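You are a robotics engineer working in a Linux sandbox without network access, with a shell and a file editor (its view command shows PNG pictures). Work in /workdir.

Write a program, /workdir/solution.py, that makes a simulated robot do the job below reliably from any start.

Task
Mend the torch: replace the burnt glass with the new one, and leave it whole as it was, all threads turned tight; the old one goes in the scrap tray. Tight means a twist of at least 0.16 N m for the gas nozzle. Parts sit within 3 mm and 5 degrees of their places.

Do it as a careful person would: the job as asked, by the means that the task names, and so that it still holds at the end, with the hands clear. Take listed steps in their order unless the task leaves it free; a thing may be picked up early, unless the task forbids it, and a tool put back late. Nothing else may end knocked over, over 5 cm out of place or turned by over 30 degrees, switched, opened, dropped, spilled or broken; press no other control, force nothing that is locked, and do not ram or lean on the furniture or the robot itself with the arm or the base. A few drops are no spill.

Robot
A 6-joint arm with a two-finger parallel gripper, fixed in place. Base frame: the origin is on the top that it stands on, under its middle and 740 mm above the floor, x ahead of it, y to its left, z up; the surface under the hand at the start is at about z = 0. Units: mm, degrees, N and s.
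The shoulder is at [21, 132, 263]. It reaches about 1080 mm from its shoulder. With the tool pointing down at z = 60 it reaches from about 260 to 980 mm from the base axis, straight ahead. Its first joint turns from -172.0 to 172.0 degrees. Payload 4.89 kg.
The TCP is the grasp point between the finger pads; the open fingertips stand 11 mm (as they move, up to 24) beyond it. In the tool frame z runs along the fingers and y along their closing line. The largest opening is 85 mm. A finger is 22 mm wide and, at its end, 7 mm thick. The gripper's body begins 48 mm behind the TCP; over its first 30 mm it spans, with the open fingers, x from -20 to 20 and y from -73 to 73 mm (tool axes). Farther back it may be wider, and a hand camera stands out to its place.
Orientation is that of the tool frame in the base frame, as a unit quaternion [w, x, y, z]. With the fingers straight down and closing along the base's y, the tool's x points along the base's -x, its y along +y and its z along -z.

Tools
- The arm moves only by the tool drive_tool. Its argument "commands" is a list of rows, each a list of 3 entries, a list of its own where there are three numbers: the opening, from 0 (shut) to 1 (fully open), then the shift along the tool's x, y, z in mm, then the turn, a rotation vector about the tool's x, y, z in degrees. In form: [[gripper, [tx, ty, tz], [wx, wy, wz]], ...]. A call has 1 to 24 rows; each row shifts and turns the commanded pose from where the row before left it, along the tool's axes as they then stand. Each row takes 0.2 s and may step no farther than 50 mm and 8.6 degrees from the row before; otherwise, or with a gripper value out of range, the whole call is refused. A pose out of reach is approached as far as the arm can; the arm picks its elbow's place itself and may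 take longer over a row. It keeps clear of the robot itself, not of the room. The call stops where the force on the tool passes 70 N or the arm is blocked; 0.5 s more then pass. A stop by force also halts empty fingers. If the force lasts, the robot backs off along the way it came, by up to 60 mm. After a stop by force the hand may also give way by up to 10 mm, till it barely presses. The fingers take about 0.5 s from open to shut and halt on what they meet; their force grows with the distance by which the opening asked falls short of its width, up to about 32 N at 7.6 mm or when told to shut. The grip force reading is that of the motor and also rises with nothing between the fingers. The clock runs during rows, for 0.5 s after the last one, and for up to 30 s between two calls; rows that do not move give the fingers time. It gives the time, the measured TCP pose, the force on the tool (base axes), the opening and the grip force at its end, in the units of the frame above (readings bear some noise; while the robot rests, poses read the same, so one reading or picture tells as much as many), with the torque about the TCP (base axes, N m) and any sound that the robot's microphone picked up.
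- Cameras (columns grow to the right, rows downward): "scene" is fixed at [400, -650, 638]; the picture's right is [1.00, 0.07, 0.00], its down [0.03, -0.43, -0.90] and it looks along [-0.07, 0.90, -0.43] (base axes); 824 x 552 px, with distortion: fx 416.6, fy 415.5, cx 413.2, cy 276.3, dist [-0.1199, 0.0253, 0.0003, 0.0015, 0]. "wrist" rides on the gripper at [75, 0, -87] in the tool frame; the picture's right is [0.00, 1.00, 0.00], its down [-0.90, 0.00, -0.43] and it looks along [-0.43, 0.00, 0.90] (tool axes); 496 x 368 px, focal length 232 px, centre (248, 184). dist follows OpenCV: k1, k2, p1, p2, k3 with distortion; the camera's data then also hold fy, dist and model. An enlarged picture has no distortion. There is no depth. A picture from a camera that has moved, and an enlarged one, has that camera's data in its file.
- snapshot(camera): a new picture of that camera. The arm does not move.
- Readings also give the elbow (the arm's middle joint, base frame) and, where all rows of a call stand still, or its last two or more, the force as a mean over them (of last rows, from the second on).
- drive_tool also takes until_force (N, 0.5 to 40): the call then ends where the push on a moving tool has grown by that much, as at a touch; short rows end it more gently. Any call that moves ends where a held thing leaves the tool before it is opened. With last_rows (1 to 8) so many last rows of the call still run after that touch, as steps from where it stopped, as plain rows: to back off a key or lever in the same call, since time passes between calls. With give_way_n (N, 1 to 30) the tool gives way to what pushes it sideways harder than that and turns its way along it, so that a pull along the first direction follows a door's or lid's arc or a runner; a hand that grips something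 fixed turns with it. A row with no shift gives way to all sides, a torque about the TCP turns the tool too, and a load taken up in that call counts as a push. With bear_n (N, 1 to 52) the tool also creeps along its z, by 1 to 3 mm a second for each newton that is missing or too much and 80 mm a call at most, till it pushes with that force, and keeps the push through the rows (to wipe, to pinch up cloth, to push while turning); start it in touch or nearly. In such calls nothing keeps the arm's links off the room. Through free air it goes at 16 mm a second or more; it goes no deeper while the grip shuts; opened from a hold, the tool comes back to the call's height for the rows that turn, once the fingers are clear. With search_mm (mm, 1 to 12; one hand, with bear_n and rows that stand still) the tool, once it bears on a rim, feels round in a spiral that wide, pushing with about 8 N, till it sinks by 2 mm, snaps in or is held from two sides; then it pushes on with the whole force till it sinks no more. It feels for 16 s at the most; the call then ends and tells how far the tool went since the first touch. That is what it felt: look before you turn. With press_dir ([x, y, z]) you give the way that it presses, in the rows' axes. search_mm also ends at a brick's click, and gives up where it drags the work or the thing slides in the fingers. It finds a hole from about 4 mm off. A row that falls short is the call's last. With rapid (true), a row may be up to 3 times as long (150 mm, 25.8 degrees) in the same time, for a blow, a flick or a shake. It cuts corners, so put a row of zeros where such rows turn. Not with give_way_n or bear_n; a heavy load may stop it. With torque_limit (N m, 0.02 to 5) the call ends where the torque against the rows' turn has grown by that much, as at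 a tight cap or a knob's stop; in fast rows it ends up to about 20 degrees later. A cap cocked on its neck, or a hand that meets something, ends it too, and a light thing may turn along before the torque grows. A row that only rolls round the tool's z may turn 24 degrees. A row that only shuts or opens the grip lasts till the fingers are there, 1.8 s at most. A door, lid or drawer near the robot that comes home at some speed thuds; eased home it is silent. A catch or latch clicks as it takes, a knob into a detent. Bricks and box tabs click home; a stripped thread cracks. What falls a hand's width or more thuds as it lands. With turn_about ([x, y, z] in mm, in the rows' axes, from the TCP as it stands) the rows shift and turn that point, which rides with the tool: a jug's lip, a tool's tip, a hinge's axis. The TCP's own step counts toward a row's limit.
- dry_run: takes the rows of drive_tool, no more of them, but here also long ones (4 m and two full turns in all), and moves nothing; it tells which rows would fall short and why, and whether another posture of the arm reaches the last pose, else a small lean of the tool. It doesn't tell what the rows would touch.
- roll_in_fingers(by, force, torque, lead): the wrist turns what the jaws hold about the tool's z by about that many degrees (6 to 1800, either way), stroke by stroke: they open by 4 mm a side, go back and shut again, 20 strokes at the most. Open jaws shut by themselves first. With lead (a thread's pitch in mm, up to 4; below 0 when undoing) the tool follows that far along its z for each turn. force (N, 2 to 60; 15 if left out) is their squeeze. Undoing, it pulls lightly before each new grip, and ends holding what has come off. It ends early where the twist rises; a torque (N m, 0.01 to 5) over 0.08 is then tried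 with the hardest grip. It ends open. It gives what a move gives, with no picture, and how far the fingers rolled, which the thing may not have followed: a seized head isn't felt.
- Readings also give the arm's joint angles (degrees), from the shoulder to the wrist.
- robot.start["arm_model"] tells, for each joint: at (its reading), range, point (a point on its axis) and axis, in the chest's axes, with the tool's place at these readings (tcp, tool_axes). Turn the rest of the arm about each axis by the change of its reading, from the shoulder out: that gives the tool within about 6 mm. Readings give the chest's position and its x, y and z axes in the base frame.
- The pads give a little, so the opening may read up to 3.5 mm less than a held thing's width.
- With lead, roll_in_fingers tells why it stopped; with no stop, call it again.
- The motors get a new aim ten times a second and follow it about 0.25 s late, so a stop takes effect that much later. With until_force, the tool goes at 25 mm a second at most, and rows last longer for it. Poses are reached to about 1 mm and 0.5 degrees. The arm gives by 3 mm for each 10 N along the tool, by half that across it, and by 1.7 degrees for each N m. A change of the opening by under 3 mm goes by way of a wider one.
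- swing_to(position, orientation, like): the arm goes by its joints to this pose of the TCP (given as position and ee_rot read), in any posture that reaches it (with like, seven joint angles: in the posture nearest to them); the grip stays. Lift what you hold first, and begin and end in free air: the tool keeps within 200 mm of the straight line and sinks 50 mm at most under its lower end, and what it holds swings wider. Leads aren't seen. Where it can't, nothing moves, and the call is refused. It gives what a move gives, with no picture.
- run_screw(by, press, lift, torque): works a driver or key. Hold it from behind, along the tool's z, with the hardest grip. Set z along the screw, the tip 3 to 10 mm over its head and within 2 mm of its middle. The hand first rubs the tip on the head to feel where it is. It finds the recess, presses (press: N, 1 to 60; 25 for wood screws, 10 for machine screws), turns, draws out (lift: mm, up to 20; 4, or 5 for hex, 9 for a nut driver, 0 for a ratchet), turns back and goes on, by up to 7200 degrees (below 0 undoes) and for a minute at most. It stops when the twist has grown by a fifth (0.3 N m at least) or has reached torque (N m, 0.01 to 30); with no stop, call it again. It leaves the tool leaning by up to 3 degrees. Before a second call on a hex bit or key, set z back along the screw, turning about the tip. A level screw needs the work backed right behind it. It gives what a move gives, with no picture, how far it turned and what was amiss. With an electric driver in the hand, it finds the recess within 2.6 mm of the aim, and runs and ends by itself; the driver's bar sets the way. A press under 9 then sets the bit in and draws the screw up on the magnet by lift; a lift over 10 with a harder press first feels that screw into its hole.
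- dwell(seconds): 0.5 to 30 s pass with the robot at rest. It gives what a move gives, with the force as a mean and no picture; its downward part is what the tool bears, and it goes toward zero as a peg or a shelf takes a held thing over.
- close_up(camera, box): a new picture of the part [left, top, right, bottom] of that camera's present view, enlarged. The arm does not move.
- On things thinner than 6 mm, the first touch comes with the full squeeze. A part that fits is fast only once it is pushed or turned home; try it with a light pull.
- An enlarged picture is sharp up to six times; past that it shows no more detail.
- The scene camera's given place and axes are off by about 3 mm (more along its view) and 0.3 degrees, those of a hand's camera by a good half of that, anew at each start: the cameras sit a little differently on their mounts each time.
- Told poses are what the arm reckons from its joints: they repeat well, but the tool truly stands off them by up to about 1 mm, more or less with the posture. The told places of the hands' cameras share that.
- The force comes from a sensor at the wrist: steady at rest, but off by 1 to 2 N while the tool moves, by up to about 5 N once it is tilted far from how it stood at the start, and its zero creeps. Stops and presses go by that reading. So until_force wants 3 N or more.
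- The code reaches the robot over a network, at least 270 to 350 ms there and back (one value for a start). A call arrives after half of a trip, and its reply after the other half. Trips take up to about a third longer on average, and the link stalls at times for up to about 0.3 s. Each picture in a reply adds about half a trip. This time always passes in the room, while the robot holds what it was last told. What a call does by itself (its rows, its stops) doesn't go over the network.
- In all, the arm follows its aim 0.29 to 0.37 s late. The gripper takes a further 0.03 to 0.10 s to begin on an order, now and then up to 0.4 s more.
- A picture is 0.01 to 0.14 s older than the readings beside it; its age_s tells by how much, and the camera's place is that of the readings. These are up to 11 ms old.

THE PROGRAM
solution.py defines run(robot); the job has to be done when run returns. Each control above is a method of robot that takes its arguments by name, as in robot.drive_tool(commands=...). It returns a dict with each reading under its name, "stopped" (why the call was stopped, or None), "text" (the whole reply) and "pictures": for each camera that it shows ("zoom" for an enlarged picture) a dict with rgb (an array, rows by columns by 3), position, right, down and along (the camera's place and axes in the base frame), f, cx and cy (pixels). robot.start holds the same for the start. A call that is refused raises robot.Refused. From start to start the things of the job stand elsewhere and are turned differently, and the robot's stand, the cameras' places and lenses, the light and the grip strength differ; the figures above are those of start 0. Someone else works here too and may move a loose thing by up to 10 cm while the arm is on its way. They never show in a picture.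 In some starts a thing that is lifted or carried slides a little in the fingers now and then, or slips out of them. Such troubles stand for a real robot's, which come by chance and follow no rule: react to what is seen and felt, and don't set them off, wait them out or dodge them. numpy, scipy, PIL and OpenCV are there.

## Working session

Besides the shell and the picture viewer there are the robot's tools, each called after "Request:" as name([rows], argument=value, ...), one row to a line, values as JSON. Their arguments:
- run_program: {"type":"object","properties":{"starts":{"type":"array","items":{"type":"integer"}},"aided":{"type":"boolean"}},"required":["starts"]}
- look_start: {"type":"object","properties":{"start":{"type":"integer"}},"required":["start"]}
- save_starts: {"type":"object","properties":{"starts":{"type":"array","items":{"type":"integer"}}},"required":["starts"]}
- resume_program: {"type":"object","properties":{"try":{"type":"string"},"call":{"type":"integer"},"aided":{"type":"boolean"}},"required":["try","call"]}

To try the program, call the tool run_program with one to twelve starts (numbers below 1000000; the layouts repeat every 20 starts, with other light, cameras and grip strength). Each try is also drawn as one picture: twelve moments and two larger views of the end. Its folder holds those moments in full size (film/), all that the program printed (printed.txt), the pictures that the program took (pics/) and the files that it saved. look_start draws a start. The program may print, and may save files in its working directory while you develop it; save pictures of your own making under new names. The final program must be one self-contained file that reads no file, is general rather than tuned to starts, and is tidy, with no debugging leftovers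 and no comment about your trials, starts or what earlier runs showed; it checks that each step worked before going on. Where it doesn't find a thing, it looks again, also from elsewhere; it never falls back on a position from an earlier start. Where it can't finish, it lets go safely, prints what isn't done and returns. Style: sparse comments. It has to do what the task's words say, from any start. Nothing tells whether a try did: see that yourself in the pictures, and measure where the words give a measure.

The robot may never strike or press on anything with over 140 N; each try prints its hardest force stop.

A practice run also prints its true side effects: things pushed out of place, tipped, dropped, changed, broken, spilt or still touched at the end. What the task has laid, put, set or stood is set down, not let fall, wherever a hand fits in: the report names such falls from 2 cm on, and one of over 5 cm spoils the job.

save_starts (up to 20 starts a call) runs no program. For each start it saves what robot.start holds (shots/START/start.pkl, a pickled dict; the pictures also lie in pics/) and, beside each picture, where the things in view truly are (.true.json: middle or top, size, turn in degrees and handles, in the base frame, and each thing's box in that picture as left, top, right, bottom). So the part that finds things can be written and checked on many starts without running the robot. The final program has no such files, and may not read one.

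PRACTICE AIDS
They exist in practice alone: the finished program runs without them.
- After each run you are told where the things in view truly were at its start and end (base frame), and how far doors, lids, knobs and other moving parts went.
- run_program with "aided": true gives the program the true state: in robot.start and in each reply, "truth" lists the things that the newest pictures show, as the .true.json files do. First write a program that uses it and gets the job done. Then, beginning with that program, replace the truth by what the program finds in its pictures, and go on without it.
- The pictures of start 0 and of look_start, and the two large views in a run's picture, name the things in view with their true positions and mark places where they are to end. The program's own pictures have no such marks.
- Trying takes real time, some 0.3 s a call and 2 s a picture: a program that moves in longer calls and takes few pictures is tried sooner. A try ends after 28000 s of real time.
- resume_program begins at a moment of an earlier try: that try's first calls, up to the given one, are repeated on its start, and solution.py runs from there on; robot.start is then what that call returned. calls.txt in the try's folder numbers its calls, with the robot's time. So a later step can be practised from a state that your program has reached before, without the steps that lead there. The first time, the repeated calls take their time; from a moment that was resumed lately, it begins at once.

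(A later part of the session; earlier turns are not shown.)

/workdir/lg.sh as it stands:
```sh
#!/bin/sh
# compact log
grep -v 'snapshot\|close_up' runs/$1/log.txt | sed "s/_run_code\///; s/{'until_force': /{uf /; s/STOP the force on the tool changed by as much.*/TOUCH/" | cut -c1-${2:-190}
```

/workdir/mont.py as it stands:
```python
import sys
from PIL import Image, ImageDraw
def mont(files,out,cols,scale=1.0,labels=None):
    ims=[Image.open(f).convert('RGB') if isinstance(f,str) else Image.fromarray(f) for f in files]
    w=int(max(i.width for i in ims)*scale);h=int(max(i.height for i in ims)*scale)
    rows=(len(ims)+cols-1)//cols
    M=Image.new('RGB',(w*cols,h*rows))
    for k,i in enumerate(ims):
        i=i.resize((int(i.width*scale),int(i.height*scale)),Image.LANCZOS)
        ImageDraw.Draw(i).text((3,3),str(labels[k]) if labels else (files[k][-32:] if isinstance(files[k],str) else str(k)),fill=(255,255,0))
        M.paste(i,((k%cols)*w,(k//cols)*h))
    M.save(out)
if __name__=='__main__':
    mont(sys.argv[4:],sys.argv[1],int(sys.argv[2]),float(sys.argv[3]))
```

```bash
cd /workdir && cat src/40_eyes.py && sed -n 1,330p src/50_job.py
```

```text
# ---------------------------------------------------------------- the cameras

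class Eyes:
    """Takes pictures. The hand camera's place follows from the TCP and its mount."""

    def __init__(self, arm):
        self.arm, self.robot = arm, arm.robot
        self.lens = picture = arm.state["pictures"]["wrist"]
        self.offset = camera_axes(picture).T @ (picture["position"] - arm.position)
        self.mount = arm.rotation.T @ camera_axes(picture)
        self.twist = np.eye(3)

    def view(self, reply, name):
        picture = reply["pictures"][name]
        axes = camera_axes(picture) @ self.twist
        return View(picture, self.arm.position + axes @ self.offset, axes)

    def scene(self):
        picture = self.robot.snapshot(camera="scene")["pictures"]["scene"]
        return View(picture, picture["position"], camera_axes(picture))

    def wide(self):
        return self.view(self.robot.snapshot(camera="wrist"), "wrist")

    def close(self, point, radius):
        """An enlarged picture of so many mm round a point."""
        local = (self.arm.rotation @ self.mount).T @ (point - self.arm.position) - self.offset
        scale = self.lens["f"] / max(local[2], 40)
        size = np.array(self.lens["rgb"].shape[1::-1])
        half = size * np.clip(radius * scale / size[1], 1 / 12, 1 / 2)
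        centre = np.clip(local[:2] * scale + [self.lens["cx"], self.lens["cy"]], half, size - half)
        box = np.r_[centre - half, centre + half].round().astype(int).tolist()
        return self.view(self.robot.close_up(camera="wrist", box=box), "zoom")

    def measure(self, part, pose, spread=3.0, lean=10.0, either_way=False):
        """The part's pose from a close picture, or None if it isn't about there."""
        self.last = view = self.close(part.middle(pose), 1.6 * part.radius + 2 * spread)
        fit = part.best_fit(view, [pose], spread, lean)
        if either_way:
            flipped = part.best_fit(view, [part.posed(part.middle(pose), -pose.axis)], spread, lean)
            fit = flipped if merit(flipped) > merit(fit) + 0.03 else fit
        return fit.pose if is_good(fit) else None

    def calibrate(self, sightings, z):
        """Correct the mount so that (view, point) sightings of one point, at about that
        height, agree. Returns the point."""
        def misses(x):
            out = [x[:3] / 2.5, x[3:6] / 0.25, [(x[8] - z) / 0.7]]
            for view, point in sightings:
                seen = view.axes.T @ (point - view.origin)
                tcp = view.origin - view.axes @ self.offset
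                due = (view.axes @ turn(x[3:6])).T @ (x[6:] - tcp) - self.offset - x[:3]
                out += [(due[:2] / due[2] - seen[:2] / seen[2]) * seen[2] / 0.2,
                        [(due[2] - seen[2]) * (250 / seen[2]) ** 2]]
            return np.concatenate(out)

        x = least_squares(misses, np.r_[np.zeros(6), sightings[-1][1]], loss="soft_l1").x
        self.offset, self.twist = self.offset + x[:3], self.twist @ turn(x[3:6])
        return x[6:]


# ---------------------------------------------------------------- the bench

class Bench:
    """What is known of the bench, and how to look for things on it."""

    def __init__(self, arm, eyes):
        self.arm, self.eyes = arm, eyes
        self.neck = None        # where the torch's axis meets the table
        self.lengthwise = None
        self.tray = None
        self.overviews = []
        self.known = {}         # where each part was last seen or left
        self.mishaps = []       # poses of the hand at which something went wrong

    def seat(self, part):
        return Pose(at(self.neck, part.seat), UP)

    def in_torch(self, pose):
        return apart(pose.foot, self.neck) < 6 and 70 < pose.foot[2] < 105 and angle(pose.axis, UP) < 12

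    def look_from(self, point, height=HIGH):
        point = self.arm.nearest(at(point, height), HIGH_REACH)
        self.arm.travel(point, self.arm.upright(point), height)
        return self.eyes.wide()

    def is_over(self, point, within):
        return apart(self.arm.nearest(point, HIGH_REACH), self.arm.position) < within

    def sweep(self, near, count):
        """Lookouts that between them cover the reach, the nearest first."""
        points = [at(self.arm.hub, 0) + r * heading(a) for a in range(-120, 121, 30) for r in (480, 800)]
        return sorted(points, key=lambda point: apart(point, near))[:count]

    def torch_guesses(self):
        """Places at which the scene camera sees copper above black above blue."""
        view = self.eyes.scene()
        points = grid(self.arm.hub, REACH[1], 5)
        score = self.arm.reaches(points).astype(float)
        for colour, heights in (("bright copper", (121, 129, 137)), ("black", (88, 98, 108))):
            score *= np.mean([view.match(colour, points + UP * z) for z in heights], 0)
        score *= 0.05 + ndimage.uniform_filter(view.match("blue", points + UP * 45), 21)
        for _ in range(3):
            best = points.reshape(-1, 3)[score.argmax()]
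            if score.max() > 0:
                yield best
            score[apart(points, best) < 120] = 0

    def survey(self):
        """Find the torch, then look at it from all round to calibrate the hand camera."""
        arm, eyes = self.arm, self.eyes
        for lookout in chain(self.torch_guesses(), self.sweep(arm.position, 18)):
            pose = self.pick_out(NOZZLE, self.look_from(lookout), lookout)
            if pose:
                break
        else:
            raise Trouble("the torch is nowhere to be seen")
        sightings, self.overviews = [], []
        for height, wrists in ((HIGH, (135, 45, -45, -135)), (OVER - 15, (-135, -45, 45, 135))):
            for wrist in wrists:
                arm.travel(at(pose.foot, height), arm.upright(pose.foot, wrist), height)
                if height == HIGH:
                    self.overviews.append(eyes.wide())
                seen = eyes.measure(NOZZLE, Pose(at(pose.foot, NOZZLE.seat), UP), 4, lean=0.3)
                if seen:
                    pose = pose if sightings else seen
                    sightings.append((eyes.last, NOZZLE.middle(seen)))
            if len(sightings) < (3 if height == HIGH else 6):
                raise Mishap("the nozzle isn't seen clearly")
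        self.neck = at(eyes.calibrate(sightings, NOZZLE.seat + NOZZLE.height / 2), 0)
        self.lengthwise = max(map(heading, range(360)), key=self.torch_match)
        self.known = {part: self.seat(part) for part in (NOZZLE, GAS_RING, BURNT_GLASS)}

    def torch_match(self, direction):
        """How well the overviews bear out a torch that points that way."""
        def share(colour, xs, y, z):
            points = self.neck + np.array([[direction * x + np.cross(UP, direction) * side * y + UP * z
                                            for x in xs] for side in (-1, 1)])
            return np.mean([view.match(colour, points) for view in self.overviews])

        edge = range(60, 200, 10)
        return share("blue", range(40, 90, 10), 20, 68) + share("table", edge, 60, 10) - share("table", edge, 50, 10)

    def heights(self, points, margin, part):
        """The height of the torch, the tray and all parts but this one near each point."""
        x = (points - self.neck) @ self.lengthwise
        y = np.abs((points - self.neck) @ np.cross(UP, self.lengthwise))
        tops = [top * (x > first - margin) * (x < last + margin) * (y < half + margin)
                for first, last, half, top in TORCH]
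        tops.append(NECK_TOP * (apart(points, self.neck) < NECK_RADIUS + margin))
        depth = self.tray.depth(points)
        tops += [TRAY_FLOOR * (depth > 0), TRAY_RIM * (np.abs(depth - 2) < 3 + margin)]
        for other, pose in self.known.items():
            if other is not part:
                middle = other.middle(pose)
                tops.append((middle[2] + other.height / 2) * (apart(points, middle) < other.radius + margin))
        return np.max(tops, 0)

    def lookouts(self, colour, sizes, near):
        """Places from which to look for a thing with a patch of that colour and size."""
        def patches(views):
            found = [blob.centre for view in views for blob in view.blobs(colour, 10)
                     if sizes[0] < blob.sides[1] < sizes[1] and self.arm.reaches(blob.centre, -40)
                     and view.match("table", grid(blob.centre, blob.sides[1] / 2 + 55, 6)).mean() > 0.25]
            return sorted(found, key=lambda point: apart(point, self.neck if near is None else near))[:8]

        def places():
            yield from patches(self.overviews) if near is None else [near]
            yield from patches([self.eyes.scene()])
            yield self.neck
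            yield from self.sweep(self.neck, 6)

        visited = []
        for place in places():
            if all(apart(place, other) > 50 for other in visited):
                visited.append(place)
                yield place

    def plausible(self, part, pose):
        low, middle = part.lowest(pose), part.middle(pose)
        if self.neck is None:
            return abs(low - part.seat) < 15 and not toppled(pose)
        if part is GAS_RING and np.mean([v.match("brass", middle[None, None]) for v in self.overviews]) > 0.3:
            return False    # brass that showed while the ring was still covered
        return -15 < low < 22 + self.heights(middle, part.radius, part)

    def pick_out(self, part, view, near):
        """The part's rough pose, if it is one of the patches of its colour in this view."""
        size = 2 * part.radius
        points = [blob.centre for blob in view.blobs(part.hue, part.height / 2)
                  if 7.5 < blob.sides[1] < 2.2 * size and self.arm.reaches(blob.centre, -60)]
        if part is BURNT_GLASS:     # red on red: it is the darkest spot in the tray
            floor = grid(self.tray.centre, 70, 3) + UP * 15
            dark = ndimage.gaussian_filter(view.match("dark", floor), 2.5) * (self.tray.depth(floor) > 14)
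            points.append(floor.reshape(-1, 3)[dark.argmax()])
        fits = []
        for point in sorted(points, key=lambda point: apart(point, near))[:5]:
            close = self.eyes.close(point, 2.2 * size)
            guesses = list(part.guesses(close, point))
            rough = sorted((part.fit(close, pose, 5) for pose in guesses), key=merit)
            fits.append(part.best_fit(close, guesses[:2] + [fit.pose for fit in rough[-3:]], 3,
                                      allowed=lambda pose: self.plausible(part, pose)))
            if merit(fits[-1]) > 0.65:
                break
        fit = max(fits, key=merit, default=None)
        if fit and is_good(fit):
            middle, axis = part.middle(fit.pose), fit.pose.axis
            if abs(axis[2]) > 0.9:      # which way up can only be told from close by
                axis, middle = UP, view.on_plane(view.project(middle), max(middle[2], part.height / 2))
            return part.posed(middle, axis)

    def find(self, part):
        """Bring the hand close over the part, turned for grasping it. Returns its pose."""
        last = self.known.get(part)
        if last and self.in_torch(last):
            pose = self.inspect(part, last, self.arm.upright(self.neck))
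            if pose:
                return pose
        for lookout in self.lookouts(part.hue, (10, 70), last and part.middle(last)):
            for _ in range(3):
                view = self.look_from(lookout)
                pose = self.pick_out(part, view, lookout)
                if pose is None:
                    break
                lookout = part.middle(pose)
                pose = self.is_over(lookout, 30) and self.close_in(part, pose, view)
                if pose:
                    return pose
        raise Trouble(f"the {part.name} is nowhere to be seen")

    def close_in(self, part, pose, view):
        """Look at the part from behind the best grasp, till the pose and the grasp agree."""
        for either_way in (part is not NOZZLE, False, False):
            rough, pose = pose, self.inspect(part, pose, self.best_grasp(part, pose, view), either_way)
            if pose is None or angle(pose.axis, rough.axis) < 5:
                break
        return pose

    def inspect(self, part, pose, rotation, either_way=False):
        self.arm.travel(part.grasp_point(pose, rotation) - NEAR * rotation[:, 2], rotation, OVER)
        pose = self.eyes.measure(part, pose, 4, either_way=either_way)
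        if pose:
            self.known[part] = pose
        return pose

    def bare(self, points, part):
        """How surely each point of the table is free of anything but that part."""
        seen = np.max([view.match("table", points) for view in self.overviews], 0)
        return seen * (self.heights(points, 8, part) == 0)

    def risk(self, part, pose, rotation, views):
        """How much speaks against having the hand round the part in this rotation."""
        arm, target, back = self.arm, part.grasp_point(pose, rotation), -rotation[:, 2]
        points = target + hand_shape(part) @ rotation.T
        way = np.array([points + back * distance for distance in (0, NEAR / 2, NEAR)])
        tight, loose = ((self.heights(way, margin, part) - way[..., 2]).max() for margin in (1, 7))
        risk = np.interp(tight, (-1, 1, 60), (0, 12, 30)) + 1.5 * ramp(loose, -1, 3)
        ground = points[None] * [1, 1, 0]
        accounted = (self.heights(ground, 12, part) > 0) | (apart(ground, part.middle(pose)) < part.radius + 12)
        risk += 0.15 * np.sum(~accounted * (1 - np.max([view.match("table", ground) for view in views], 0)))
        risk += 10 * ramp(apart(target + back * arm.tool, arm.hub), 300, 280)
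        risk += 100 * (abs(arm.wrist_for(target, rotation)) > 168)
        return risk + 4 * sum(apart(point, target) < 70 and np.linalg.norm(turn_vector(aim.T @ rotation)) < 20
                              for point, aim in self.mishaps)

    def best_grasp(self, part, pose, view):
        """The rotation of the hand that keeps clear and leaves the least righting to do."""
        def cost(rotation):
            axis = rotation.T @ pose.axis
            left = angle(turn([0, righting(axis), 0]) @ axis, -UP)
            work = (part is not BURNT_GLASS) * (3 * ramp(angle(axis, -UP), 0, 14) + left / 25)
            effort = angle(rotation[:, 2], -UP) / 50 + abs(self.arm.wrist_for(pose.foot, rotation)) / 150
            end_on = 1.5 * (6 < pitch(axis) < 45)   # the camera would look along the axis
            return work + effort + end_on + self.risk(part, pose, rotation, [view] + self.overviews)

        if self.in_torch(pose):
            return self.arm.upright(self.neck)
        rotations = sorted(part.grasps(pose), key=cost)[:60]
        return next((r for r in rotations if self.arm.can_approach(part.grasp_point(pose, r), r)), rotations[0])

    def best_release(self, part, spot):
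        """The rotation of the hand for standing the part on that spot."""
        def cost(wrist):
            risk = self.risk(part, Pose(spot, UP), self.arm.upright(spot, wrist), self.overviews)
            return risk + abs(wrist - self.arm.wrist) / 100

        return self.arm.upright(spot, min(range(-150, 151, 15), key=cost))

    def tray_in(self, view):
        hidden, slack = False, 18
        if self.arm.part:
            pixels = np.stack(np.meshgrid(*map(np.arange, view.size)), -1)
            hidden = ndimage.binary_dilation(self.arm.part.cast(view, self.arm.held_pose, pixels), iterations=4)
            slack = TRAY_SIZE * 0.33
        for blob in view.blobs("red", TRAY_RIM, hidden):
            if (blob.sides < TRAY_SIZE + 22).all() and (blob.sides > TRAY_SIZE - slack).all():
                return blob

    def find_tray(self, height=HIGH):
        for lookout in self.lookouts("red", (90, 190), self.tray and self.tray.centre):
            for _ in range(3):
                tray = self.tray_in(self.look_from(lookout, height))
                if tray is None:
                    break
                self.tray, lookout = tray, tray.centre
                if self.is_over(lookout, 40):
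                    return
            height = HIGH
        raise Trouble("the scrap tray is nowhere to be seen")

    def free_spots(self, part, wanted=85):
        """Places near the torch with bare table all round, the best first."""
        points = grid(self.neck, 400, 5)
        bare = self.bare(points, part) > 0.5
        room = 5 * ndimage.distance_transform_edt(np.pad(bare, 1))[1:-1, 1:-1]
        cost = apart(points, self.neck) + 4 * np.maximum(wanted - room, 0)
        cost[(room < 45) | ~self.arm.reaches(points, 100)] = np.inf
        for _ in range(6):
            if np.isfinite(cost.min()):
                spot = points.reshape(-1, 3)[cost.argmin()]
                cost[apart(points, spot) < 70] = np.inf
                yield spot

    def work_place(self, part):
        """A free spot, and the side to which the tool may lean far over there."""
        def cost(choice):
            spot, side = choice
            strip = spot + np.array([[side * x + np.cross(UP, side) * y for y in range(-60, 61, 20)]
                                     for x in range(40, 301, 20)])
            clutter = (1 - self.bare(strip, part)).mean(1)
            return clutter @ np.linspace(3, 1, len(clutter)) + max(apart(spot, self.arm.hub) - 600, 0) / 20

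        return min(((spot, heading(self.arm.swing(spot) + side * offset))
                    for spot in self.free_spots(part, 110) for side in (-1, 1) for offset in (30, 45, 60, 75)),
                   key=cost)


# ---------------------------------------------------------------- the job

class Job:
    def __init__(self, robot):
        self.arm = Arm(robot)
        self.eyes = Eyes(self.arm)
        self.bench = Bench(self.arm, self.eyes)

    def check_held(self):
        """Measure how the part sits in the fingers, for it may have slid."""
        part, due = self.arm.part, self.arm.held_pose
        view = self.eyes.close(part.middle(due), 1.6 * part.radius + 8)
        fit = part.best_fit(view, [due], 2.5)
        if merit(fit) < 0.62:
            across, middle = self.arm.rotation[:, 1], part.middle(due)
            poses = [part.posed(middle - UP * drop, turn(across * lean) @ due.axis)
                     for drop in (0, 7) for lean in (-40, -20, 0, 20, 40)]
            fit = max(fit, part.best_fit(view, poses, 3.5), key=merit)
        if is_good(fit):
            self.arm.hold(part, fit.pose)
        return is_good(fit)

    def erect(self, rotation):
        """The rotation, tilted so that a part held roughly upright is quite so."""
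        axis = rotation @ self.arm.grasp.axis
        return align(axis, UP) @ rotation if 1.5 < angle(axis, UP) < 35 else rotation

    def clear_height(self):
        """The height of the hand at which the held part passes over the torch."""
        arm = self.arm
        return arm.part.entry + 24 + max(arm.position[2] - arm.part.lowest(arm.held_pose), 26)

    def carry(self, point, rotation):
        height = self.clear_height()
        self.arm.travel(at(point, height), rotation, height)

    def close_on(self, part):
        self.arm.grip(0)
        width = self.arm.state["gripper_width"]
        if min(abs(width - 2 * part.radius), abs(width - part.height)) > 3.2:
            self.arm.grip(part.opening)
            raise Mishap(f"the fingers missed the {part.name}")

    def pick(self, part, pose):
        """Grasp the part from just behind it, and lift it."""
        arm, seated = self.arm, self.bench.in_torch(pose)
        target = part.grasp_point(pose, arm.aim)
        if seated:
            target = at(self.bench.neck, target[2])
        arm.grip(part.opening)
        arm.move(target - 45 * arm.aim[:, 2])
        if arm.move(target, guard=6, step=5):
            if np.linalg.norm(arm.position - target) > 5:
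                raise Mishap(f"a finger met something beside the {part.name}")
```

```bash
cd /workdir && sed -n 331,600p src/50_job.py; cat devtail.py build.sh show.py
```

```text
            arm.move(arm.position + UP)
        seen = self.eyes.measure(part, pose)
        if seen is None or np.linalg.norm(part.middle(seen) - part.middle(pose)) > 4:
            raise Mishap(f"the {part.name} isn't between the fingers")
        self.close_on(part)
        arm.hold(part, seen)
        if seated and part is NOZZLE:
            self.unscrew()
        if arm.move(arm.position + UP * (28 if part is NOZZLE else 12), guard=10):
            raise Mishap(f"the {part.name} is caught")
        arm.rise(self.clear_height())

    def take(self, part):
        """Pick the part up from wherever it is; one that is to be used is righted first."""
        for _ in range(6):
            self.pick(part, self.bench.find(part))
            if part is BURNT_GLASS or angle(self.arm.grasp.axis, -UP) < 14:
                return
            self.right()
        raise Trouble(f"the {part.name} doesn't stay upright")

    def let_go(self):
        arm = self.arm
        self.bench.known[arm.part] = arm.held_pose
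        opening, arm.part = arm.part.opening, None
        arm.grip(opening)

    def set_down(self, point, rotation, slack=5):
        """Put the held part on a surface at that point; false if something is in the way."""
        arm, part = self.arm, self.arm.part
        pose = Pose(rotation @ arm.grasp.foot, rotation @ arm.grasp.axis)
        target = point - at(part.middle(pose), part.lowest(pose))
        arm.move(target + UP * 35, rotation)
        if not arm.move(target + UP * (slack + 3), guard=5):
            arm.move(target - UP * 6, guard=4, step=1.5)
        if arm.position[2] > target[2] + slack:
            self.check_held()
            if part.lowest(arm.held_pose) > point[2] + slack:
                arm.rise(self.clear_height())
                return False
        self.let_go()
        arm.move(arm.position - NEAR * arm.aim[:, 2])
        return True

    def is_free(self, spot):
        """Whether nothing has come to lie on the spot under the hand."""
        arm, view = self.arm, self.eyes.wide()
        points = grid(spot, arm.part.radius + 12, 3)
        shown = ndimage.binary_erosion(arm.part.cast(view, arm.held_pose, view.project(points)) == 0, iterations=3)
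        taken = sum(view.match(colour, points) for colour in ("red", "brass", "bright copper", "pale")) > 0.5
        return (shown & taken).sum() < 15

    def park(self):
        """Put the held part on a free piece of table."""
        part = self.arm.part
        for spot in self.bench.free_spots(part):
            self.carry(spot, self.bench.best_release(part, spot))
            self.check_held()
            if self.is_free(spot) and self.set_down(spot, self.erect(self.arm.aim)):
                return
        raise Trouble(f"there is no free place for the {part.name}")

    def right(self):
        """Put a part that is held askew down with the tool leaning over. If the grasp doesn't
        allow that, lay it ready for one that does."""
        arm = self.arm
        spot, side = self.bench.work_place(arm.part)
        self.check_held()
        tilt = righting(arm.grasp.axis)
        if tilt:
            level = facing(-side * tilt)
        else:
            level = turn(UP * (bearing(side) - bearing(DOWN @ arm.grasp.axis))) @ DOWN
        self.carry(spot, level)
        arm.move(arm.position, turn(np.cross(UP, side) * abs(tilt)) @ level)
        done = self.set_down(spot, arm.aim, slack=12)
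        arm.rise(OVER - 50)
        arm.move(arm.position, level)
        if not done:
            self.park()

    def take_off(self, part):
        self.take(part)
        self.park()

    def scrap(self):
        arm, bench = self.arm, self.bench
        self.take(BURNT_GLASS)
        bench.find_tray(self.clear_height())
        spot = at(bench.tray.centre, TRAY_FLOOR)
        inward = arm.nearest(spot, (350, 890)) - spot
        spot += unit(inward) * min(np.linalg.norm(inward), 12)
        self.check_held()
        if not self.set_down(spot, self.erect(arm.upright(spot))):
            self.park()
            raise Mishap("something is in the way in the tray")
        bench.find_tray()
        if bench.tray.depth(BURNT_GLASS.middle(bench.known[BURNT_GLASS])) < 10:
            raise Mishap("the tray isn't where the burnt glass was put")

    def insert(self):
        """Lower the held part into its seat; true if it went all the way."""
        arm, part, neck = self.arm, self.arm.part, self.bench.neck
        foot = at(neck, part.seat + THREAD * (part is NOZZLE))
        above = at(neck, part.entry + 8)
        for fine in (False, True):
            if not self.check_held() or toppled(arm.held_pose):
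                return False
            rotation = self.erect(arm.upright(neck))
            if fine:
                arm.settle(above, rotation, 0.4, arm.grasp.foot)
            else:
                arm.move(above - rotation @ arm.grasp.foot, rotation)
        due = (foot - rotation @ arm.grasp.foot)[2]
        if part is not NOZZLE or not arm.move(at(arm.position, due + 9), guard=4, step=3):
            arm.move(at(arm.position, due - 4), guard=4, step=1)
        if arm.position[2] > due + 2:
            arm.drive([(ZERO, ZERO)] * 8, bear_n=6, search_mm=3.5)
            self.check_held()
            return arm.held_pose.foot[2] < foot[2] + 2.5
        return True

    def sits(self, part):
        due = self.bench.seat(part)
        pose = self.bench.inspect(part, due, self.arm.upright(self.bench.neck))
        return bool(pose) and np.linalg.norm(pose.foot - due.foot) < 2.5 and angle(pose.axis, UP) < 4

    def fit_in(self, part):
        arm, bench = self.arm, self.bench
        under = {GAS_RING: NEW_GLASS, NOZZLE: GAS_RING}.get(part)
        if under and not self.sits(under):      # covered, or knocked out by a fall
            self.take_off(part)
            if not self.sits(under):
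                self.fit_in(under)
        self.take(part)
        self.carry(bench.neck, arm.upright(bench.neck))
        for _ in range(2):
            if self.insert():
                break
            if arm.rise(self.clear_height(), guard=10):
                raise Mishap(f"the {part.name} is caught")
        else:
            self.park()
            raise Mishap(f"the {part.name} doesn't go in")
        if part is NOZZLE:
            self.screw_on()
        self.let_go()
        if not self.sits(part):
            raise Mishap(f"the {part.name} doesn't sit in its place")

    def regrip(self, height, wrist):
        """Take hold of the nozzle anew, with the wrist at that angle."""
        arm, foot = self.arm, at(self.bench.neck, height)
        arm.grip(NOZZLE.opening)
        if angle(arm.rotation[:, 2], -UP) > 2 or apart(arm.position, foot) > 3:
            arm.move(foot + UP * NOZZLE.grip, arm.upright(foot, arm.wrist))
        arm.roll(wrist)
        arm.settle(foot + UP * NOZZLE.grip, arm.aim, 0.9)
        self.close_on(NOZZLE)
        arm.hold(NOZZLE, Pose(at(arm.position, height), UP))

    def unscrew(self):
        """Turn stroke by stroke till a light pull lifts the nozzle."""
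        arm, height = self.arm, self.arm.held_pose.foot[2]
        for _ in range(8):
            start = arm.wrist
            arm.roll(-WRIST_LIMIT, lead=PITCH, torque_limit=0.9)
            if not arm.move(arm.position + UP * 8, guard=6, step=2):
                return
            height = min(height + PITCH * (start - arm.wrist) / 360, NOZZLE.seat + THREAD)
            self.regrip(height, WRIST_LIMIT)
        raise Trouble("the gas nozzle doesn't come off")

    def screw_on(self):
        """Quick strokes till the twist rises, then a slow one from a fresh grip till it is tight."""
        arm, height = self.arm, self.arm.held_pose.foot[2]
        self.regrip(height, -WRIST_LIMIT)
        for _ in range(9):
            start = arm.wrist
            snug = arm.roll(WRIST_LIMIT, step=9, lead=PITCH, torque_limit=0.07)
            height = max(height - PITCH * (arm.wrist - start) / 360, NOZZLE.seat)
            self.regrip(height, -20 if snug else -WRIST_LIMIT)
            if snug and arm.roll(arm.wrist + 34, step=1.5, lead=PITCH, torque_limit=TIGHT):
                return
        raise Mishap("the gas nozzle doesn't get tight")

    def free_hand(self):
        """Leave whatever is held where it can stay, and lift the open hand clear."""
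        arm, part = self.arm, self.arm.part
        if part and arm.holding and not self.bench.in_torch(arm.held_pose):
            self.park()
        elif part:
            fell = arm.opening == 0 and not arm.holding
            self.let_go()
            if fell:
                self.bench.known[part] = part.resting(self.bench.known[part].foot, UP)
        arm.rise(OVER)

    def attempt(self, name, step):
        for count in range(8):
            try:
                if count:
                    self.free_hand()
                return step()
            except Mishap as mishap:
                print(f"While {name}: {mishap}.")
                self.bench.mishaps.append((self.arm.position, self.arm.aim))
        raise Trouble("it went wrong too often")

    def mend(self):
        """Do the steps in turn. Returns the names of those that aren't done."""
        steps = [("finding the torch", self.bench.survey),
                 ("finding the scrap tray", self.bench.find_tray),
                 ("taking off the gas nozzle", lambda: self.take_off(NOZZLE)),
                 ("taking off the gas ring", lambda: self.take_off(GAS_RING)),
                 ("putting the burnt glass in the scrap tray", self.scrap),
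                 ("fitting the new glass", lambda: self.fit_in(NEW_GLASS)),
                 ("fitting the gas ring", lambda: self.fit_in(GAS_RING)),
                 ("screwing the gas nozzle tight", lambda: self.fit_in(NOZZLE))]
        undone = [name for name, _ in steps]
        for name, step in steps:
            try:
                self.attempt(name, step)
                undone.remove(name)
            except (Trouble, self.arm.robot.Refused) as trouble:
                print(f"Gave up {name}: {trouble}.")
                self.withdraw()
                if step != self.scrap or self.bench.in_torch(self.bench.known[BURNT_GLASS]):
                    break
        return undone

    def withdraw(self):
        """Empty the hand, setting a part down where it is if it can't be parked, and go up."""
        arm = self.arm
        for _ in range(2):
            with suppress(Mishap, Trouble, arm.robot.Refused):
                self.free_hand()
                arm.rise(HIGH)
                return
            with suppress(Mishap, arm.robot.Refused):
                if arm.part and arm.holding:
                    arm.move(at(arm.position, 20), guard=4, step=3)
                    self.let_go()


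def run(robot):
    job = Job(robot)
    undone = job.mend()
    job.withdraw()
    print("Not done: " + "; ".join(undone) + "." if undone else "The torch is mended.")


# ---- dev logging
import pickle as _pk, time as _t, traceback as _tb
np.set_printoptions(precision=2, suppress=True, linewidth=220)
_LOG, _F = [], []
def _w(*a):
    if not _F: _F.append(open('log.txt', 'w', buffering=1))
    print(*a, file=_F[0])
class _Robot:
    def __init__(s, r): s.r = r; s.start = r.start; s.Refused = r.Refused; s.n = 0; s.truth = {}; s.note(r.start)
    def note(s, r):
        for t in r.get('truth', []): s.truth[t['name']] = t
    def __getattr__(s, name):
        f = getattr(s.r, name)
        def call(**k):
            import sys
            st = [x.name for x in _tb.extract_stack()[:-1] if x.name not in ('run', '_run', '<lambda>', 'drive', 'g', '<module>', '<genexpr>')][-4:]
            r = f(**k); s.n += 1; s.note(r)
            o = {a: b for a, b in k.items() if a != 'commands'}
            ex = {a: b for a, b in r.items() if a not in ('stopped','text','time','position','ee_rot','wrist_force','wrist_torque','gripper_width','grip_force','joint angles','elbow','chest position','chest axes','truth','pictures','mean force') and 'joints allow' not in a}
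            if name == 'dry_run': _w(s.n, 'dry', r['text'][:90])
            elif name in ('snapshot', 'close_up'):
                _w(s.n, r.get('time'), name, k.get('camera'), '/'.join(st))
            else:
                _w(s.n, r.get('time'), '/'.join(st), len(k.get('commands', [])), o or '', r.get('position'), 'j7', r.get('joint angles', [0])[-1], 'F', r.get('wrist_force'), 'Tz', r.get('wrist_torque', [0])[-1], 'w', r.get('gripper_width'), str(ex)[:200] if ex else '', ('STOP ' + r['stopped'][:70]) if r.get('stopped') else '')
            return r
        return call
_vi = View.__init__
def _init(s, picture, origin, axes):
    _vi(s, picture, origin, axes); s.picture = picture; s.k = len(_LOG)
    pic = dict(picture); pic['rgb'] = cv2.imencode('.png', pic['rgb'])[1]
    _LOG.append(dict(pic=pic, origin=s.origin, axes=axes, fits=[], n=_R[0].n, truth=dict(_R[0].truth), tag='/'.join([x.name for x in _tb.extract_stack()[:-3]][-3:])))
View.__init__ = _init
_bf = Part.best_fit
def _best(s, view, *a, **k):
    f = _bf(s, view, *a, **k); _LOG[view.k]['fits'].append((s.name, tuple(f.pose), f.edges, f.area))
    t = _R[0].truth.get(s.name)
    _w('    fit', view.k, s.name, s.middle(f.pose), 'lean %.1f e %.2f a %.2f' % (angle(f.pose.axis, UP), f.edges, f.area), (t['centre'], t['tilt']) if t else '')
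    return f
Part.best_fit = _best
_cal = Eyes.calibrate
def _c(s, *a):
    o = s.offset; p = _cal(s, *a); _w('    calib', p, s.offset - o, turn_vector(s.twist)); return p
Eyes.calibrate = _c
_R = []
_run = run
def run(robot):
    _R.append(_Robot(robot)); t0 = _t.time()
    try: _run(_R[0])
    except Exception: print(_tb.format_exc()[-900:])
    finally:
        _pk.dump(_LOG, open('log.pkl', 'wb')); print('calls', _R[0].n, 'pics', len(_LOG), 'real %.0f' % (_t.time() - t0))
#!/bin/sh
cd /workdir
cat src/*.py > solution.py
[ "$1" = final ] || cat devtail.py $2 >> solution.py
python3 -m py_compile solution.py && wc -l solution.py
import sys,pickle,glob
exec(''.join(open(f).read() for f in sorted(glob.glob('/workdir/src/*.py'))))
from mont import mont
PARTS={p.name:p for p in(NEW_GLASS,BURNT_GLASS,GAS_RING,NOZZLE)}
def logs(run):
    L=pickle.load(open(f'runs/{run}/log.pkl','rb'))
    for e in L: e['pic']['rgb']=cv2.imdecode(e['pic']['rgb'],1)
    return L
def view(e): return View(e['pic'],e['origin'],e['axes'])
def draw(e,fits=None):
    v=view(e);im=e['pic']['rgb'].copy()
    for name,pose,ed,ar in (e['fits'] if fits is None else fits)[-1:]:
        P,n,t,seen,_=PARTS[name].edges(v,Pose(*pose),2)
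        for q,s in zip(v.project(P),seen): cv2.circle(im,tuple(q.round().astype(int).tolist()),1,(0,255,0) if s else (255,0,255),-1)
    return cv2.resize(im,(496,368)) if im.shape[1]!=496 else im
if __name__=='__main__':
    L=logs(sys.argv[1]);ks=[k for a in sys.argv[3:] for k in (range(len(L))[slice(*[int(x) if x else None for x in a.split(':')])] if ':' in a else [int(a)%len(L)])]
    sc=float(sys.argv[2])
    mont([draw(L[k]) for k in ks],'v/a.png',int(1500/496/sc),sc,['%d %s %s'%(k,L[k]['tag'][-22:],' '.join('%.2f'%x for x in L[k]['fits'][-1][2:]) if L[k]['fits'] else '') for k in ks])
```

```bash
cd /workdir && ls runs | tail -15; ./lg.sh 020_start34 260 | sed "s/{'stopped in row[^}]*}//" | tail -90 | cut -c1-220
```

```text
019_start5
019_start7
019_start9
020_start24
020_start27
020_start29
020_start30
020_start34
020_start37
020_start38
020_start39
020_start41
020_start43
020_start55
020_start56
235 448.2 fit_in/take/pick/move 9 {uf 6} [428.3, 304.4, 38.4] j7 43.3 F [-1.1, 1.6, 0.8] Tz -0.2 w 65.1 {'stops so far': '2, the hardest at 70 N'} 
    fit 69 gas nozzle [416.03 311.2   18.79] lean 113.9 e 0.69 a 0.81 ([416.0, 311.0, 19.0], 114)
237 450.7 take/pick/close_on/grip 2  [428.2, 304.4, 38.4] j7 43.3 F [-1.3, 1.2, 1.1] Tz -0.17 w 48.4 {'stops so far': '2, the hardest at 70 N'} 
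238 452.8 fit_in/take/pick/move 1 {uf 10} [428.0, 304.1, 66.1] j7 43.3 F [-1.1, 2.0, -0.8] Tz -0.24 w 48.4 {'stops so far': '2, the hardest at 70 N'} 
239 454.8 take/pick/rise/move 5  [427.1, 305.3, 175.4] j7 43.4 F [-0.7, 1.2, -0.8] Tz -0.18 w 48.4 {'stops so far': '2, the hardest at 70 N'} 
    fit 70 gas nozzle [415.21 311.96 155.31] lean 113.6 e 0.67 a 0.91 ([415.0, 312.0, 155.0], 114)
241 458.4 right/carry/travel/move 7  [430.4, 315.0, 174.1] j7 30.2 F [0.1, 0.4, -0.8] Tz -0.01 w 48.4 {'stops so far': '2, the hardest at 70 N'} 
242 461.3 fit_in/take/right/move 9  [431.5, 315.3, 174.1] j7 10.4 F [4.5, -3.2, -0.5] Tz -0.26 w 48.4 {'stops so far': '2, the hardest at 70 N'} 
243 463.9 take/right/set_down/move 5  [449.6, 313.8, 72.8] j7 10.3 F [3.5, 1.0, 37.2] Tz -0.37 w 0.0 {'stops so far': '2, the hardest at 70 N'} 
244 466.7 attempt/free_hand/let_go/grip 2  [449.3, 313.3, 71.1] j7 10.3 F [4.9, -3.5, 0.5] Tz -0.29 w 65.7 {'stops so far': '2, the hardest at 70 N'} 
245 468.5 attempt/free_hand/rise/move 4  [446.4, 312.3, 190.8] j7 10.6 F [4.5, -2.7, 0.1] Tz -0.21 w 65.7 {'stops so far': '2, the hardest at 70 N'} 
246 469.9 inspect/travel/rise/move 2  [446.4, 312.5, 199.4] j7 10.3 F [4.4, -2.9, -0.3] Tz -0.24 w 65.7 {'stops so far': '2, the hardest at 70 N'} 
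247 472.9 sits/inspect/travel/move 10  [370.3, 154.7, 200.2] j7 0.0 F [0.7, 0.8, 0.4] Tz 0.01 w 65.7 {'stops so far': '2, the hardest at 70 N'} 
248 474.2 sits/inspect/travel/move 2  [370.5, 154.8, 186.1] j7 0.0 F [0.4, 0.4, 0.5] Tz 0.0 w 65.7 {'stops so far': '2, the hardest at 70 N'} 
    fit 71 brass gas ring [369.89 155.78 103.21] lean 0.5 e 0.97 a 0.95 ([370.0, 156.0, 103.0], 0)
250 476.9 look_from/travel/rise/move 4  [370.4, 154.8, 319.8] j7 -0.3 F [0.6, 0.3, 0.3] Tz -0.02 w 65.7 {'stops so far': '2, the hardest at 70 N'} 
251 479.2 find/look_from/travel/move 6  [441.9, 314.5, 319.7] j7 -0.1 F [0.0, 0.5, 0.3] Tz 0.01 w 65.7 {'stops so far': '2, the hardest at 70 N'} 
    fit 73 gas nozzle [378.81 301.68  15.44] lean 112.6 e 0.95 a 0.98 ([379.0, 301.0, 19.0], 114)
254 483.9 find/look_from/travel/move 3  [379.7, 301.1, 319.7] j7 0.0 F [1.0, 0.5, 0.6] Tz 0.0 w 65.7 {'stops so far': '2, the hardest at 70 N'} 
    fit 75 gas nozzle [379.1  301.52  16.04] lean 113.1 e 0.89 a 0.97 ([379.0, 301.0, 19.0], 114)
257 dry every row is in reach
258 489.8 close_in/inspect/travel/move 7  [359.1, 295.6, 200.0] j7 10.6 F [-0.8, 1.3, 1.2] Tz -0.17 w 65.7 {'stops so far': '2, the hardest at 70 N'} 
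259 491.7 close_in/inspect/travel/move 4  [358.7, 295.1, 85.0] j7 10.6 F [-1.1, 1.7, 0.7] Tz -0.2 w 65.7 {'stops so far': '2, the hardest at 70 N'} 
    fit 76 gas nozzle [378.85 301.11  18.78] lean 113.6 e 0.87 a 0.86 ([379.0, 301.0, 19.0], 114)
261 494.0 fit_in/take/pick/move 2  [367.5, 298.3, 75.3] j7 10.2 F [-0.8, 1.5, 0.8] Tz -0.19 w 65.7 {'stops so far': '2, the hardest at 70 N'} 
262 496.8 fit_in/take/pick/move 9 {uf 6} [392.2, 304.5, 39.3] j7 9.2 F [-1.2, 1.2, 0.4] Tz -0.19 w 65.7 {'stops so far': '2, the hardest at 70 N'} 
    fit 77 gas nozzle [379.12 301.18  18.7 ] lean 113.9 e 0.82 a 0.80 ([379.0, 301.0, 19.0], 114)
264 499.3 take/pick/close_on/grip 2  [392.2, 304.6, 39.3] j7 9.5 F [-0.9, 1.1, 0.9] Tz -0.17 w 47.1 {'stops so far': '2, the hardest at 70 N'} 
265 501.4 fit_in/take/pick/move 1 {uf 10} [392.3, 304.9, 66.9] j7 9.5 F [-0.7, 1.4, -0.5] Tz -0.2 w 47.1 {'stops so far': '2, the hardest at 70 N'} 
266 503.4 take/pick/rise/move 5  [391.8, 305.2, 175.3] j7 9.0 F [-0.1, 0.9, -1.2] Tz -0.15 w 47.1 {'stops so far': '2, the hardest at 70 N'} 
    fit 78 gas nozzle [378.87 301.28 154.4 ] lean 113.2 e 0.82 a 0.90 ([379.0, 301.0, 154.0], 113)
268 507.2 right/carry/travel/move 9  [430.2, 314.2, 175.4] j7 30.3 F [0.1, 0.0, -0.2] Tz 0.0 w 47.1 {'stops so far': '2, the hardest at 70 N'} 
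269 510.1 fit_in/take/right/move 9  [430.5, 314.7, 175.8] j7 10.6 F [4.6, -3.5, -0.7] Tz -0.29 w 47.1 {'stops so far': '2, the hardest at 70 N'} 
270 512.1 take/right/set_down/move 5  [450.0, 312.2, 60.9] j7 10.3 F [4.7, -3.2, -0.5] Tz -0.26 w 47.1 {'stops so far': '2, the hardest at 70 N'} 
271 513.9 take/right/set_down/move 1 {uf 5} [449.4, 312.9, 41.7] j7 10.3 F [4.6, -3.6, -0.2] Tz -0.28 w 47.1 {'stops so far': '2, the hardest at 70 N'} 
272 517.6 take/right/set_down/move 15 {uf 4} [449.3, 313.0, 26.2] j7 10.3 F [4.6, -3.6, 0.0] Tz -0.28 w 47.1 {'stops so far': '2, the hardest at 70 N', 'stopped in row 14': "the force on the tool changed by as much as wa
273 519.2 right/set_down/let_go/grip 2  [449.3, 313.1, 26.2] j7 10.3 F [4.3, -3.4, 0.6] Tz -0.27 w 64.5 {'stops so far': '2, the hardest at 70 N'} 
274 520.8 take/right/set_down/move 3  [501.4, 308.4, 56.3] j7 9.6 F [4.0, -3.0, 0.2] Tz -0.25 w 64.5 {'stops so far': '2, the hardest at 70 N'} 
275 522.6 take/right/rise/move 4  [501.2, 308.4, 150.2] j7 9.6 F [4.3, -3.2, 0.1] Tz -0.28 w 64.5 {'stops so far': '2, the hardest at 70 N'} 
276 525.4 fit_in/take/right/move 9  [501.0, 308.1, 150.2] j7 26.1 F [0.1, 0.3, 0.1] Tz 0.0 w 64.5 {'stops so far': '2, the hardest at 70 N'} 
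277 527.4 look_from/travel/rise/move 5  [500.2, 309.2, 319.5] j7 26.3 F [0.2, 1.1, 0.0] Tz -0.01 w 64.5 {'stops so far': '2, the hardest at 70 N'} 
278 529.4 find/look_from/travel/move 5  [429.9, 314.0, 319.4] j7 -0.4 F [0.6, 0.9, 0.3] Tz -0.01 w 64.5 {'stops so far': '2, the hardest at 70 N'} 
    fit 80 gas nozzle [450.37 317.15  35.87] lean 0.0 e 0.98 a 0.89 ([451.0, 317.0, 36.0], 0)
281 dry every row is in reach
282 535.0 close_in/inspect/travel/move 4  [449.9, 318.0, 200.6] j7 -0.2 F [0.2, 0.1, 0.8] Tz 0.02 w 64.5 {'stops so far': '2, the hardest at 70 N'} 
283 536.8 close_in/inspect/travel/move 4  [450.2, 316.7, 88.8] j7 -0.3 F [0.3, 0.4, 0.6] Tz 0.02 w 64.5 {'stops so far': '2, the hardest at 70 N'} 
    fit 81 gas nozzle [450.83 317.16  35.77] lean 0.1 e 0.91 a 0.89 ([451.0, 317.0, 36.0], 0)
285 539.1 fit_in/take/pick/move 2  [451.2, 317.6, 73.7] j7 -0.3 F [0.8, 0.4, 1.0] Tz 0.03 w 64.5 {'stops so far': '2, the hardest at 70 N'} 
286 541.9 fit_in/take/pick/move 9 {uf 6} [450.8, 317.2, 29.3] j7 -0.9 F [0.2, 0.0, 0.9] Tz 0.02 w 64.5 {'stops so far': '2, the hardest at 70 N'} 
    fit 82 gas nozzle [451.09 317.27  35.97] lean 0.1 e 0.55 a 0.94 ([451.0, 317.0, 36.0], 0)
288 545.1 take/pick/close_on/grip 2  [450.7, 317.1, 29.3] j7 -0.9 F [0.6, 0.1, 1.1] Tz -0.02 w 48.4 {'stops so far': '2, the hardest at 70 N'} 
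289 547.2 fit_in/take/pick/move 1 {uf 10} [450.6, 317.1, 56.7] j7 -0.3 F [0.4, 0.7, -0.9] Tz -0.02 w 48.4 {'stops so far': '2, the hardest at 70 N'} 
290 549.2 take/pick/rise/move 5  [450.2, 317.1, 165.6] j7 -0.3 F [0.3, 0.6, -0.4] Tz -0.01 w 48.4 {'stops so far': '2, the hardest at 70 N'} 
291 551.8 fit_in/carry/travel/move 8  [370.4, 155.2, 164.5] j7 0.1 F [0.3, 0.9, -0.2] Tz 0.02 w 48.4 {'stops so far': '2, the hardest at 70 N'} 
    fit 83 gas nozzle [370.64 155.3  171.04] lean 0.3 e 0.57 a 0.96 ([371.0, 155.0, 171.0], 0)
    fit 83 gas nozzle [370.65 155.3  171.04] lean 0.3 e 0.58 a 0.96 ([371.0, 155.0, 171.0], 0)
293 557.5 attempt/fit_in/insert/move 2  [370.3, 155.2, 149.6] j7 0.1 F [0.2, 0.5, -0.7] Tz 0.01 w 48.4 {'stops so far': '2, the hardest at 70 N'} 
    fit 84 gas nozzle [370.58 155.31 156.13] lean 0.3 e 0.55 a 0.96 ([370.0, 155.0, 157.0], 0)
    fit 84 gas nozzle [370.59 155.31 156.12] lean 0.3 e 0.55 a 0.96 ([370.0, 155.0, 157.0], 0)
295 564.8 attempt/fit_in/insert/move 9 {uf 4} [370.3, 155.3, 124.1] j7 -0.2 F [-0.1, 0.8, -0.3] Tz 0.02 w 48.4 {'stops so far': '2, the hardest at 70 N'} 
296 568.0 attempt/fit_in/insert/move 14 {uf 4} [370.1, 154.7, 114.0] j7 -0.4 F [0.2, -0.2, 0.7] Tz 0.05 w 48.4 {'stops so far': '2, the hardest at 70 N', 'stopped in row 12': "the force on the tool changed by as much as 
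297 569.5 fit_in/screw_on/regrip/grip 2  [370.1, 154.7, 114.0] j7 -0.4 F [0.2, 0.3, 0.9] Tz 0.02 w 64.5 {'stops so far': '2, the hardest at 70 N'} 
298 572.2 fit_in/screw_on/regrip/roll 8  [370.2, 154.9, 113.7] j7 -159.9 F [0.4, 1.0, 0.7] Tz 0.01 w 64.8 {'stops so far': '2, the hardest at 70 N'} 
299 574.5 screw_on/regrip/close_on/grip 2  [370.0, 154.9, 114.1] j7 -159.8 F [0.3, 0.6, 1.0] Tz 0.0 w 46.8 {'stops so far': '2, the hardest at 70 N'} 
300 583.5 attempt/fit_in/screw_on/roll 24 {'torque_limit': 0.07} [370.3, 154.5, 113.1] j7 53.0 F [2.9, -3.0, 0.8] Tz 0.04 w 46.8 {'stops so far': '2, the hardest at 70 N'} 
301 587.8 attempt/fit_in/screw_on/roll 12 {'torque_limit': 0.07} [369.9, 154.7, 112.7] j7 159.7 F [1.2, 0.6, -1.1] Tz 0.01 w 46.8 {'stops so far': '2, the hardest at 70 N'} 
302 590.3 fit_in/screw_on/regrip/grip 2  [370.2, 154.7, 114.1] j7 159.7 F [-0.1, 0.2, 0.5] Tz -0.01 w 65.1 {'stops so far': '2, the hardest at 70 N'} 
303 594.4 fit_in/screw_on/regrip/roll 15  [370.2, 155.0, 113.8] j7 -159.6 F [0.4, 0.4, 0.5] Tz -0.01 w 65.1 {'stops so far': '2, the hardest at 70 N'} 
304 596.6 screw_on/regrip/close_on/grip 2  [370.2, 154.8, 114.2] j7 -159.5 F [-0.2, 0.3, 0.3] Tz 0.0 w 48.0 {'stops so far': '2, the hardest at 70 N'} 
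305 606.5 attempt/fit_in/screw_on/roll 24 {'torque_limit': 0.07} [370.3, 154.6, 113.2] j7 53.1 F [1.0, 0.5, -0.1] Tz 0.03 w 48.0 {'stops so far': '2, the hardest at 70 N'} 
306 610.8 attempt/fit_in/screw_on/roll 12 {'torque_limit': 0.07} [370.2, 154.7, 112.8] j7 159.8 F [1.4, 0.5, -3.0] Tz 0.02 w 48.0 {'stops so far': '2, the hardest at 70 N'} 
307 613.7 fit_in/screw_on/regrip/grip 2  [370.4, 154.8, 111.0] j7 159.7 F [1.0, 0.6, 0.4] Tz 0.0 w 64.5 {'stops so far': '2, the hardest at 70 N'} 
308 617.7 fit_in/screw_on/regrip/roll 15  [370.0, 155.2, 113.7] j7 -159.6 F [0.7, 0.5, 0.7] Tz 0.0 w 64.5 {'stops so far': '2, the hardest at 70 N'} 
309 619.7 fit_in/screw_on/regrip/settle 5  [370.4, 155.2, 111.5] j7 -159.5 F [-0.1, 0.4, 0.8] Tz 0.0 w 64.5 {'stops so far': '2, the hardest at 70 N'} 
310 621.9 screw_on/regrip/close_on/grip 2  [370.3, 155.0, 111.6] j7 -159.6 F [0.1, -0.1, 0.5] Tz -0.01 w 48.0 {'stops so far': '2, the hardest at 70 N'} 
311 631.3 attempt/fit_in/screw_on/roll 24 {'torque_limit': 0.07} [370.5, 154.6, 110.8] j7 53.3 F [0.8, 0.7, 0.8] Tz 0.04 w 48.0 {'stops so far': '2, the hardest at 70 N'} 
312 636.4 attempt/fit_in/screw_on/roll 12 {'torque_limit': 0.07} [370.2, 154.7, 110.3] j7 159.9 F [1.5, 0.6, 0.3] Tz 0.01 w 48.0 {'stops so far': '2, the hardest at 70 N'} 
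313 638.9 fit_in/screw_on/regrip/grip 2  [370.4, 154.7, 111.1] j7 159.9 F [0.7, -0.3, 0.6] Tz 0.0 w 65.1 {'stops so far': '2, the hardest at 70 N'} 
314 642.9 fit_in/screw_on/regrip/roll 15  [370.4, 155.0, 110.7] j7 -160.4 F [0.7, 0.6, 0.9] Tz 0.01 w 65.1 {'stops so far': '2, the hardest at 70 N'} 
315 645.1 screw_on/regrip/close_on/grip 2  [370.5, 154.6, 110.7] j7 -160.4 F [1.0, 0.5, 0.4] Tz 0.0 w 46.8 {'stops so far': '2, the hardest at 70 N'} 
316 650.1 attempt/fit_in/screw_on/roll 24 {'torque_limit': 0.07} [370.2, 154.7, 110.3] j7 -63.4 F [-0.3, 0.1, 0.8] Tz -0.1 w 46.8 {'stops so far': '2, the hardest at 70 N', 'stopped in row 12': 'the torque grew by the am
317 651.7 fit_in/screw_on/regrip/grip 2  [370.2, 154.7, 110.3] j7 -63.5 F [0.4, 0.4, 0.8] Tz 0.0 w 65.1 {'stops so far': '2, the hardest at 70 N'} 
318 653.1 fit_in/screw_on/regrip/roll 2  [370.2, 154.6, 110.3] j7 -19.8 F [0.9, 0.7, 0.6] Tz 0.0 w 65.1 {'stops so far': '2, the hardest at 70 N'} 
319 655.3 screw_on/regrip/close_on/grip 2  [370.2, 154.8, 110.3] j7 -19.9 F [0.6, 0.6, 0.8] Tz 0.01 w 48.4 {'stops so far': '2, the hardest at 70 N'} 
320 660.8 attempt/fit_in/screw_on/roll 23 {'torque_limit': 0.3} [370.0, 154.9, 110.3] j7 -1.8 F [0.1, 0.5, 0.8] Tz -0.27 w 48.4 {'stops so far': '2, the hardest at 70 N', 'stopped in row 14': 'the torque grew by the amou
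321 662.4 attempt/fit_in/let_go/grip 2  [369.9, 154.9, 110.3] j7 -2.4 F [0.8, 0.7, 0.4] Tz 0.0 w 64.8 {'stops so far': '2, the hardest at 70 N'} 
322 664.0 sits/inspect/travel/move 3  [370.3, 154.9, 169.1] j7 -0.2 F [0.7, 0.7, 0.0] Tz 0.0 w 64.8 {'stops so far': '2, the hardest at 70 N'} 
    fit 85 gas nozzle [370.17 154.91 115.78] lean 0.0 e 0.86 a 0.88 ([370.0, 155.0, 116.0], 0)
324 666.4 withdraw/free_hand/rise/move 2  [369.8, 154.7, 199.9] j7 0.4 F [0.7, 0.5, 0.6] Tz -0.02 w 64.8 {'stops so far': '2, the hardest at 70 N'} 
325 668.2 withdraw/rise/move 4  [369.9, 155.0, 319.8] j7 0.1 F [0.6, -0.1, -0.1] Tz -0.02 w 64.8 {'stops so far': '2, the hardest at 70 N'} 
```

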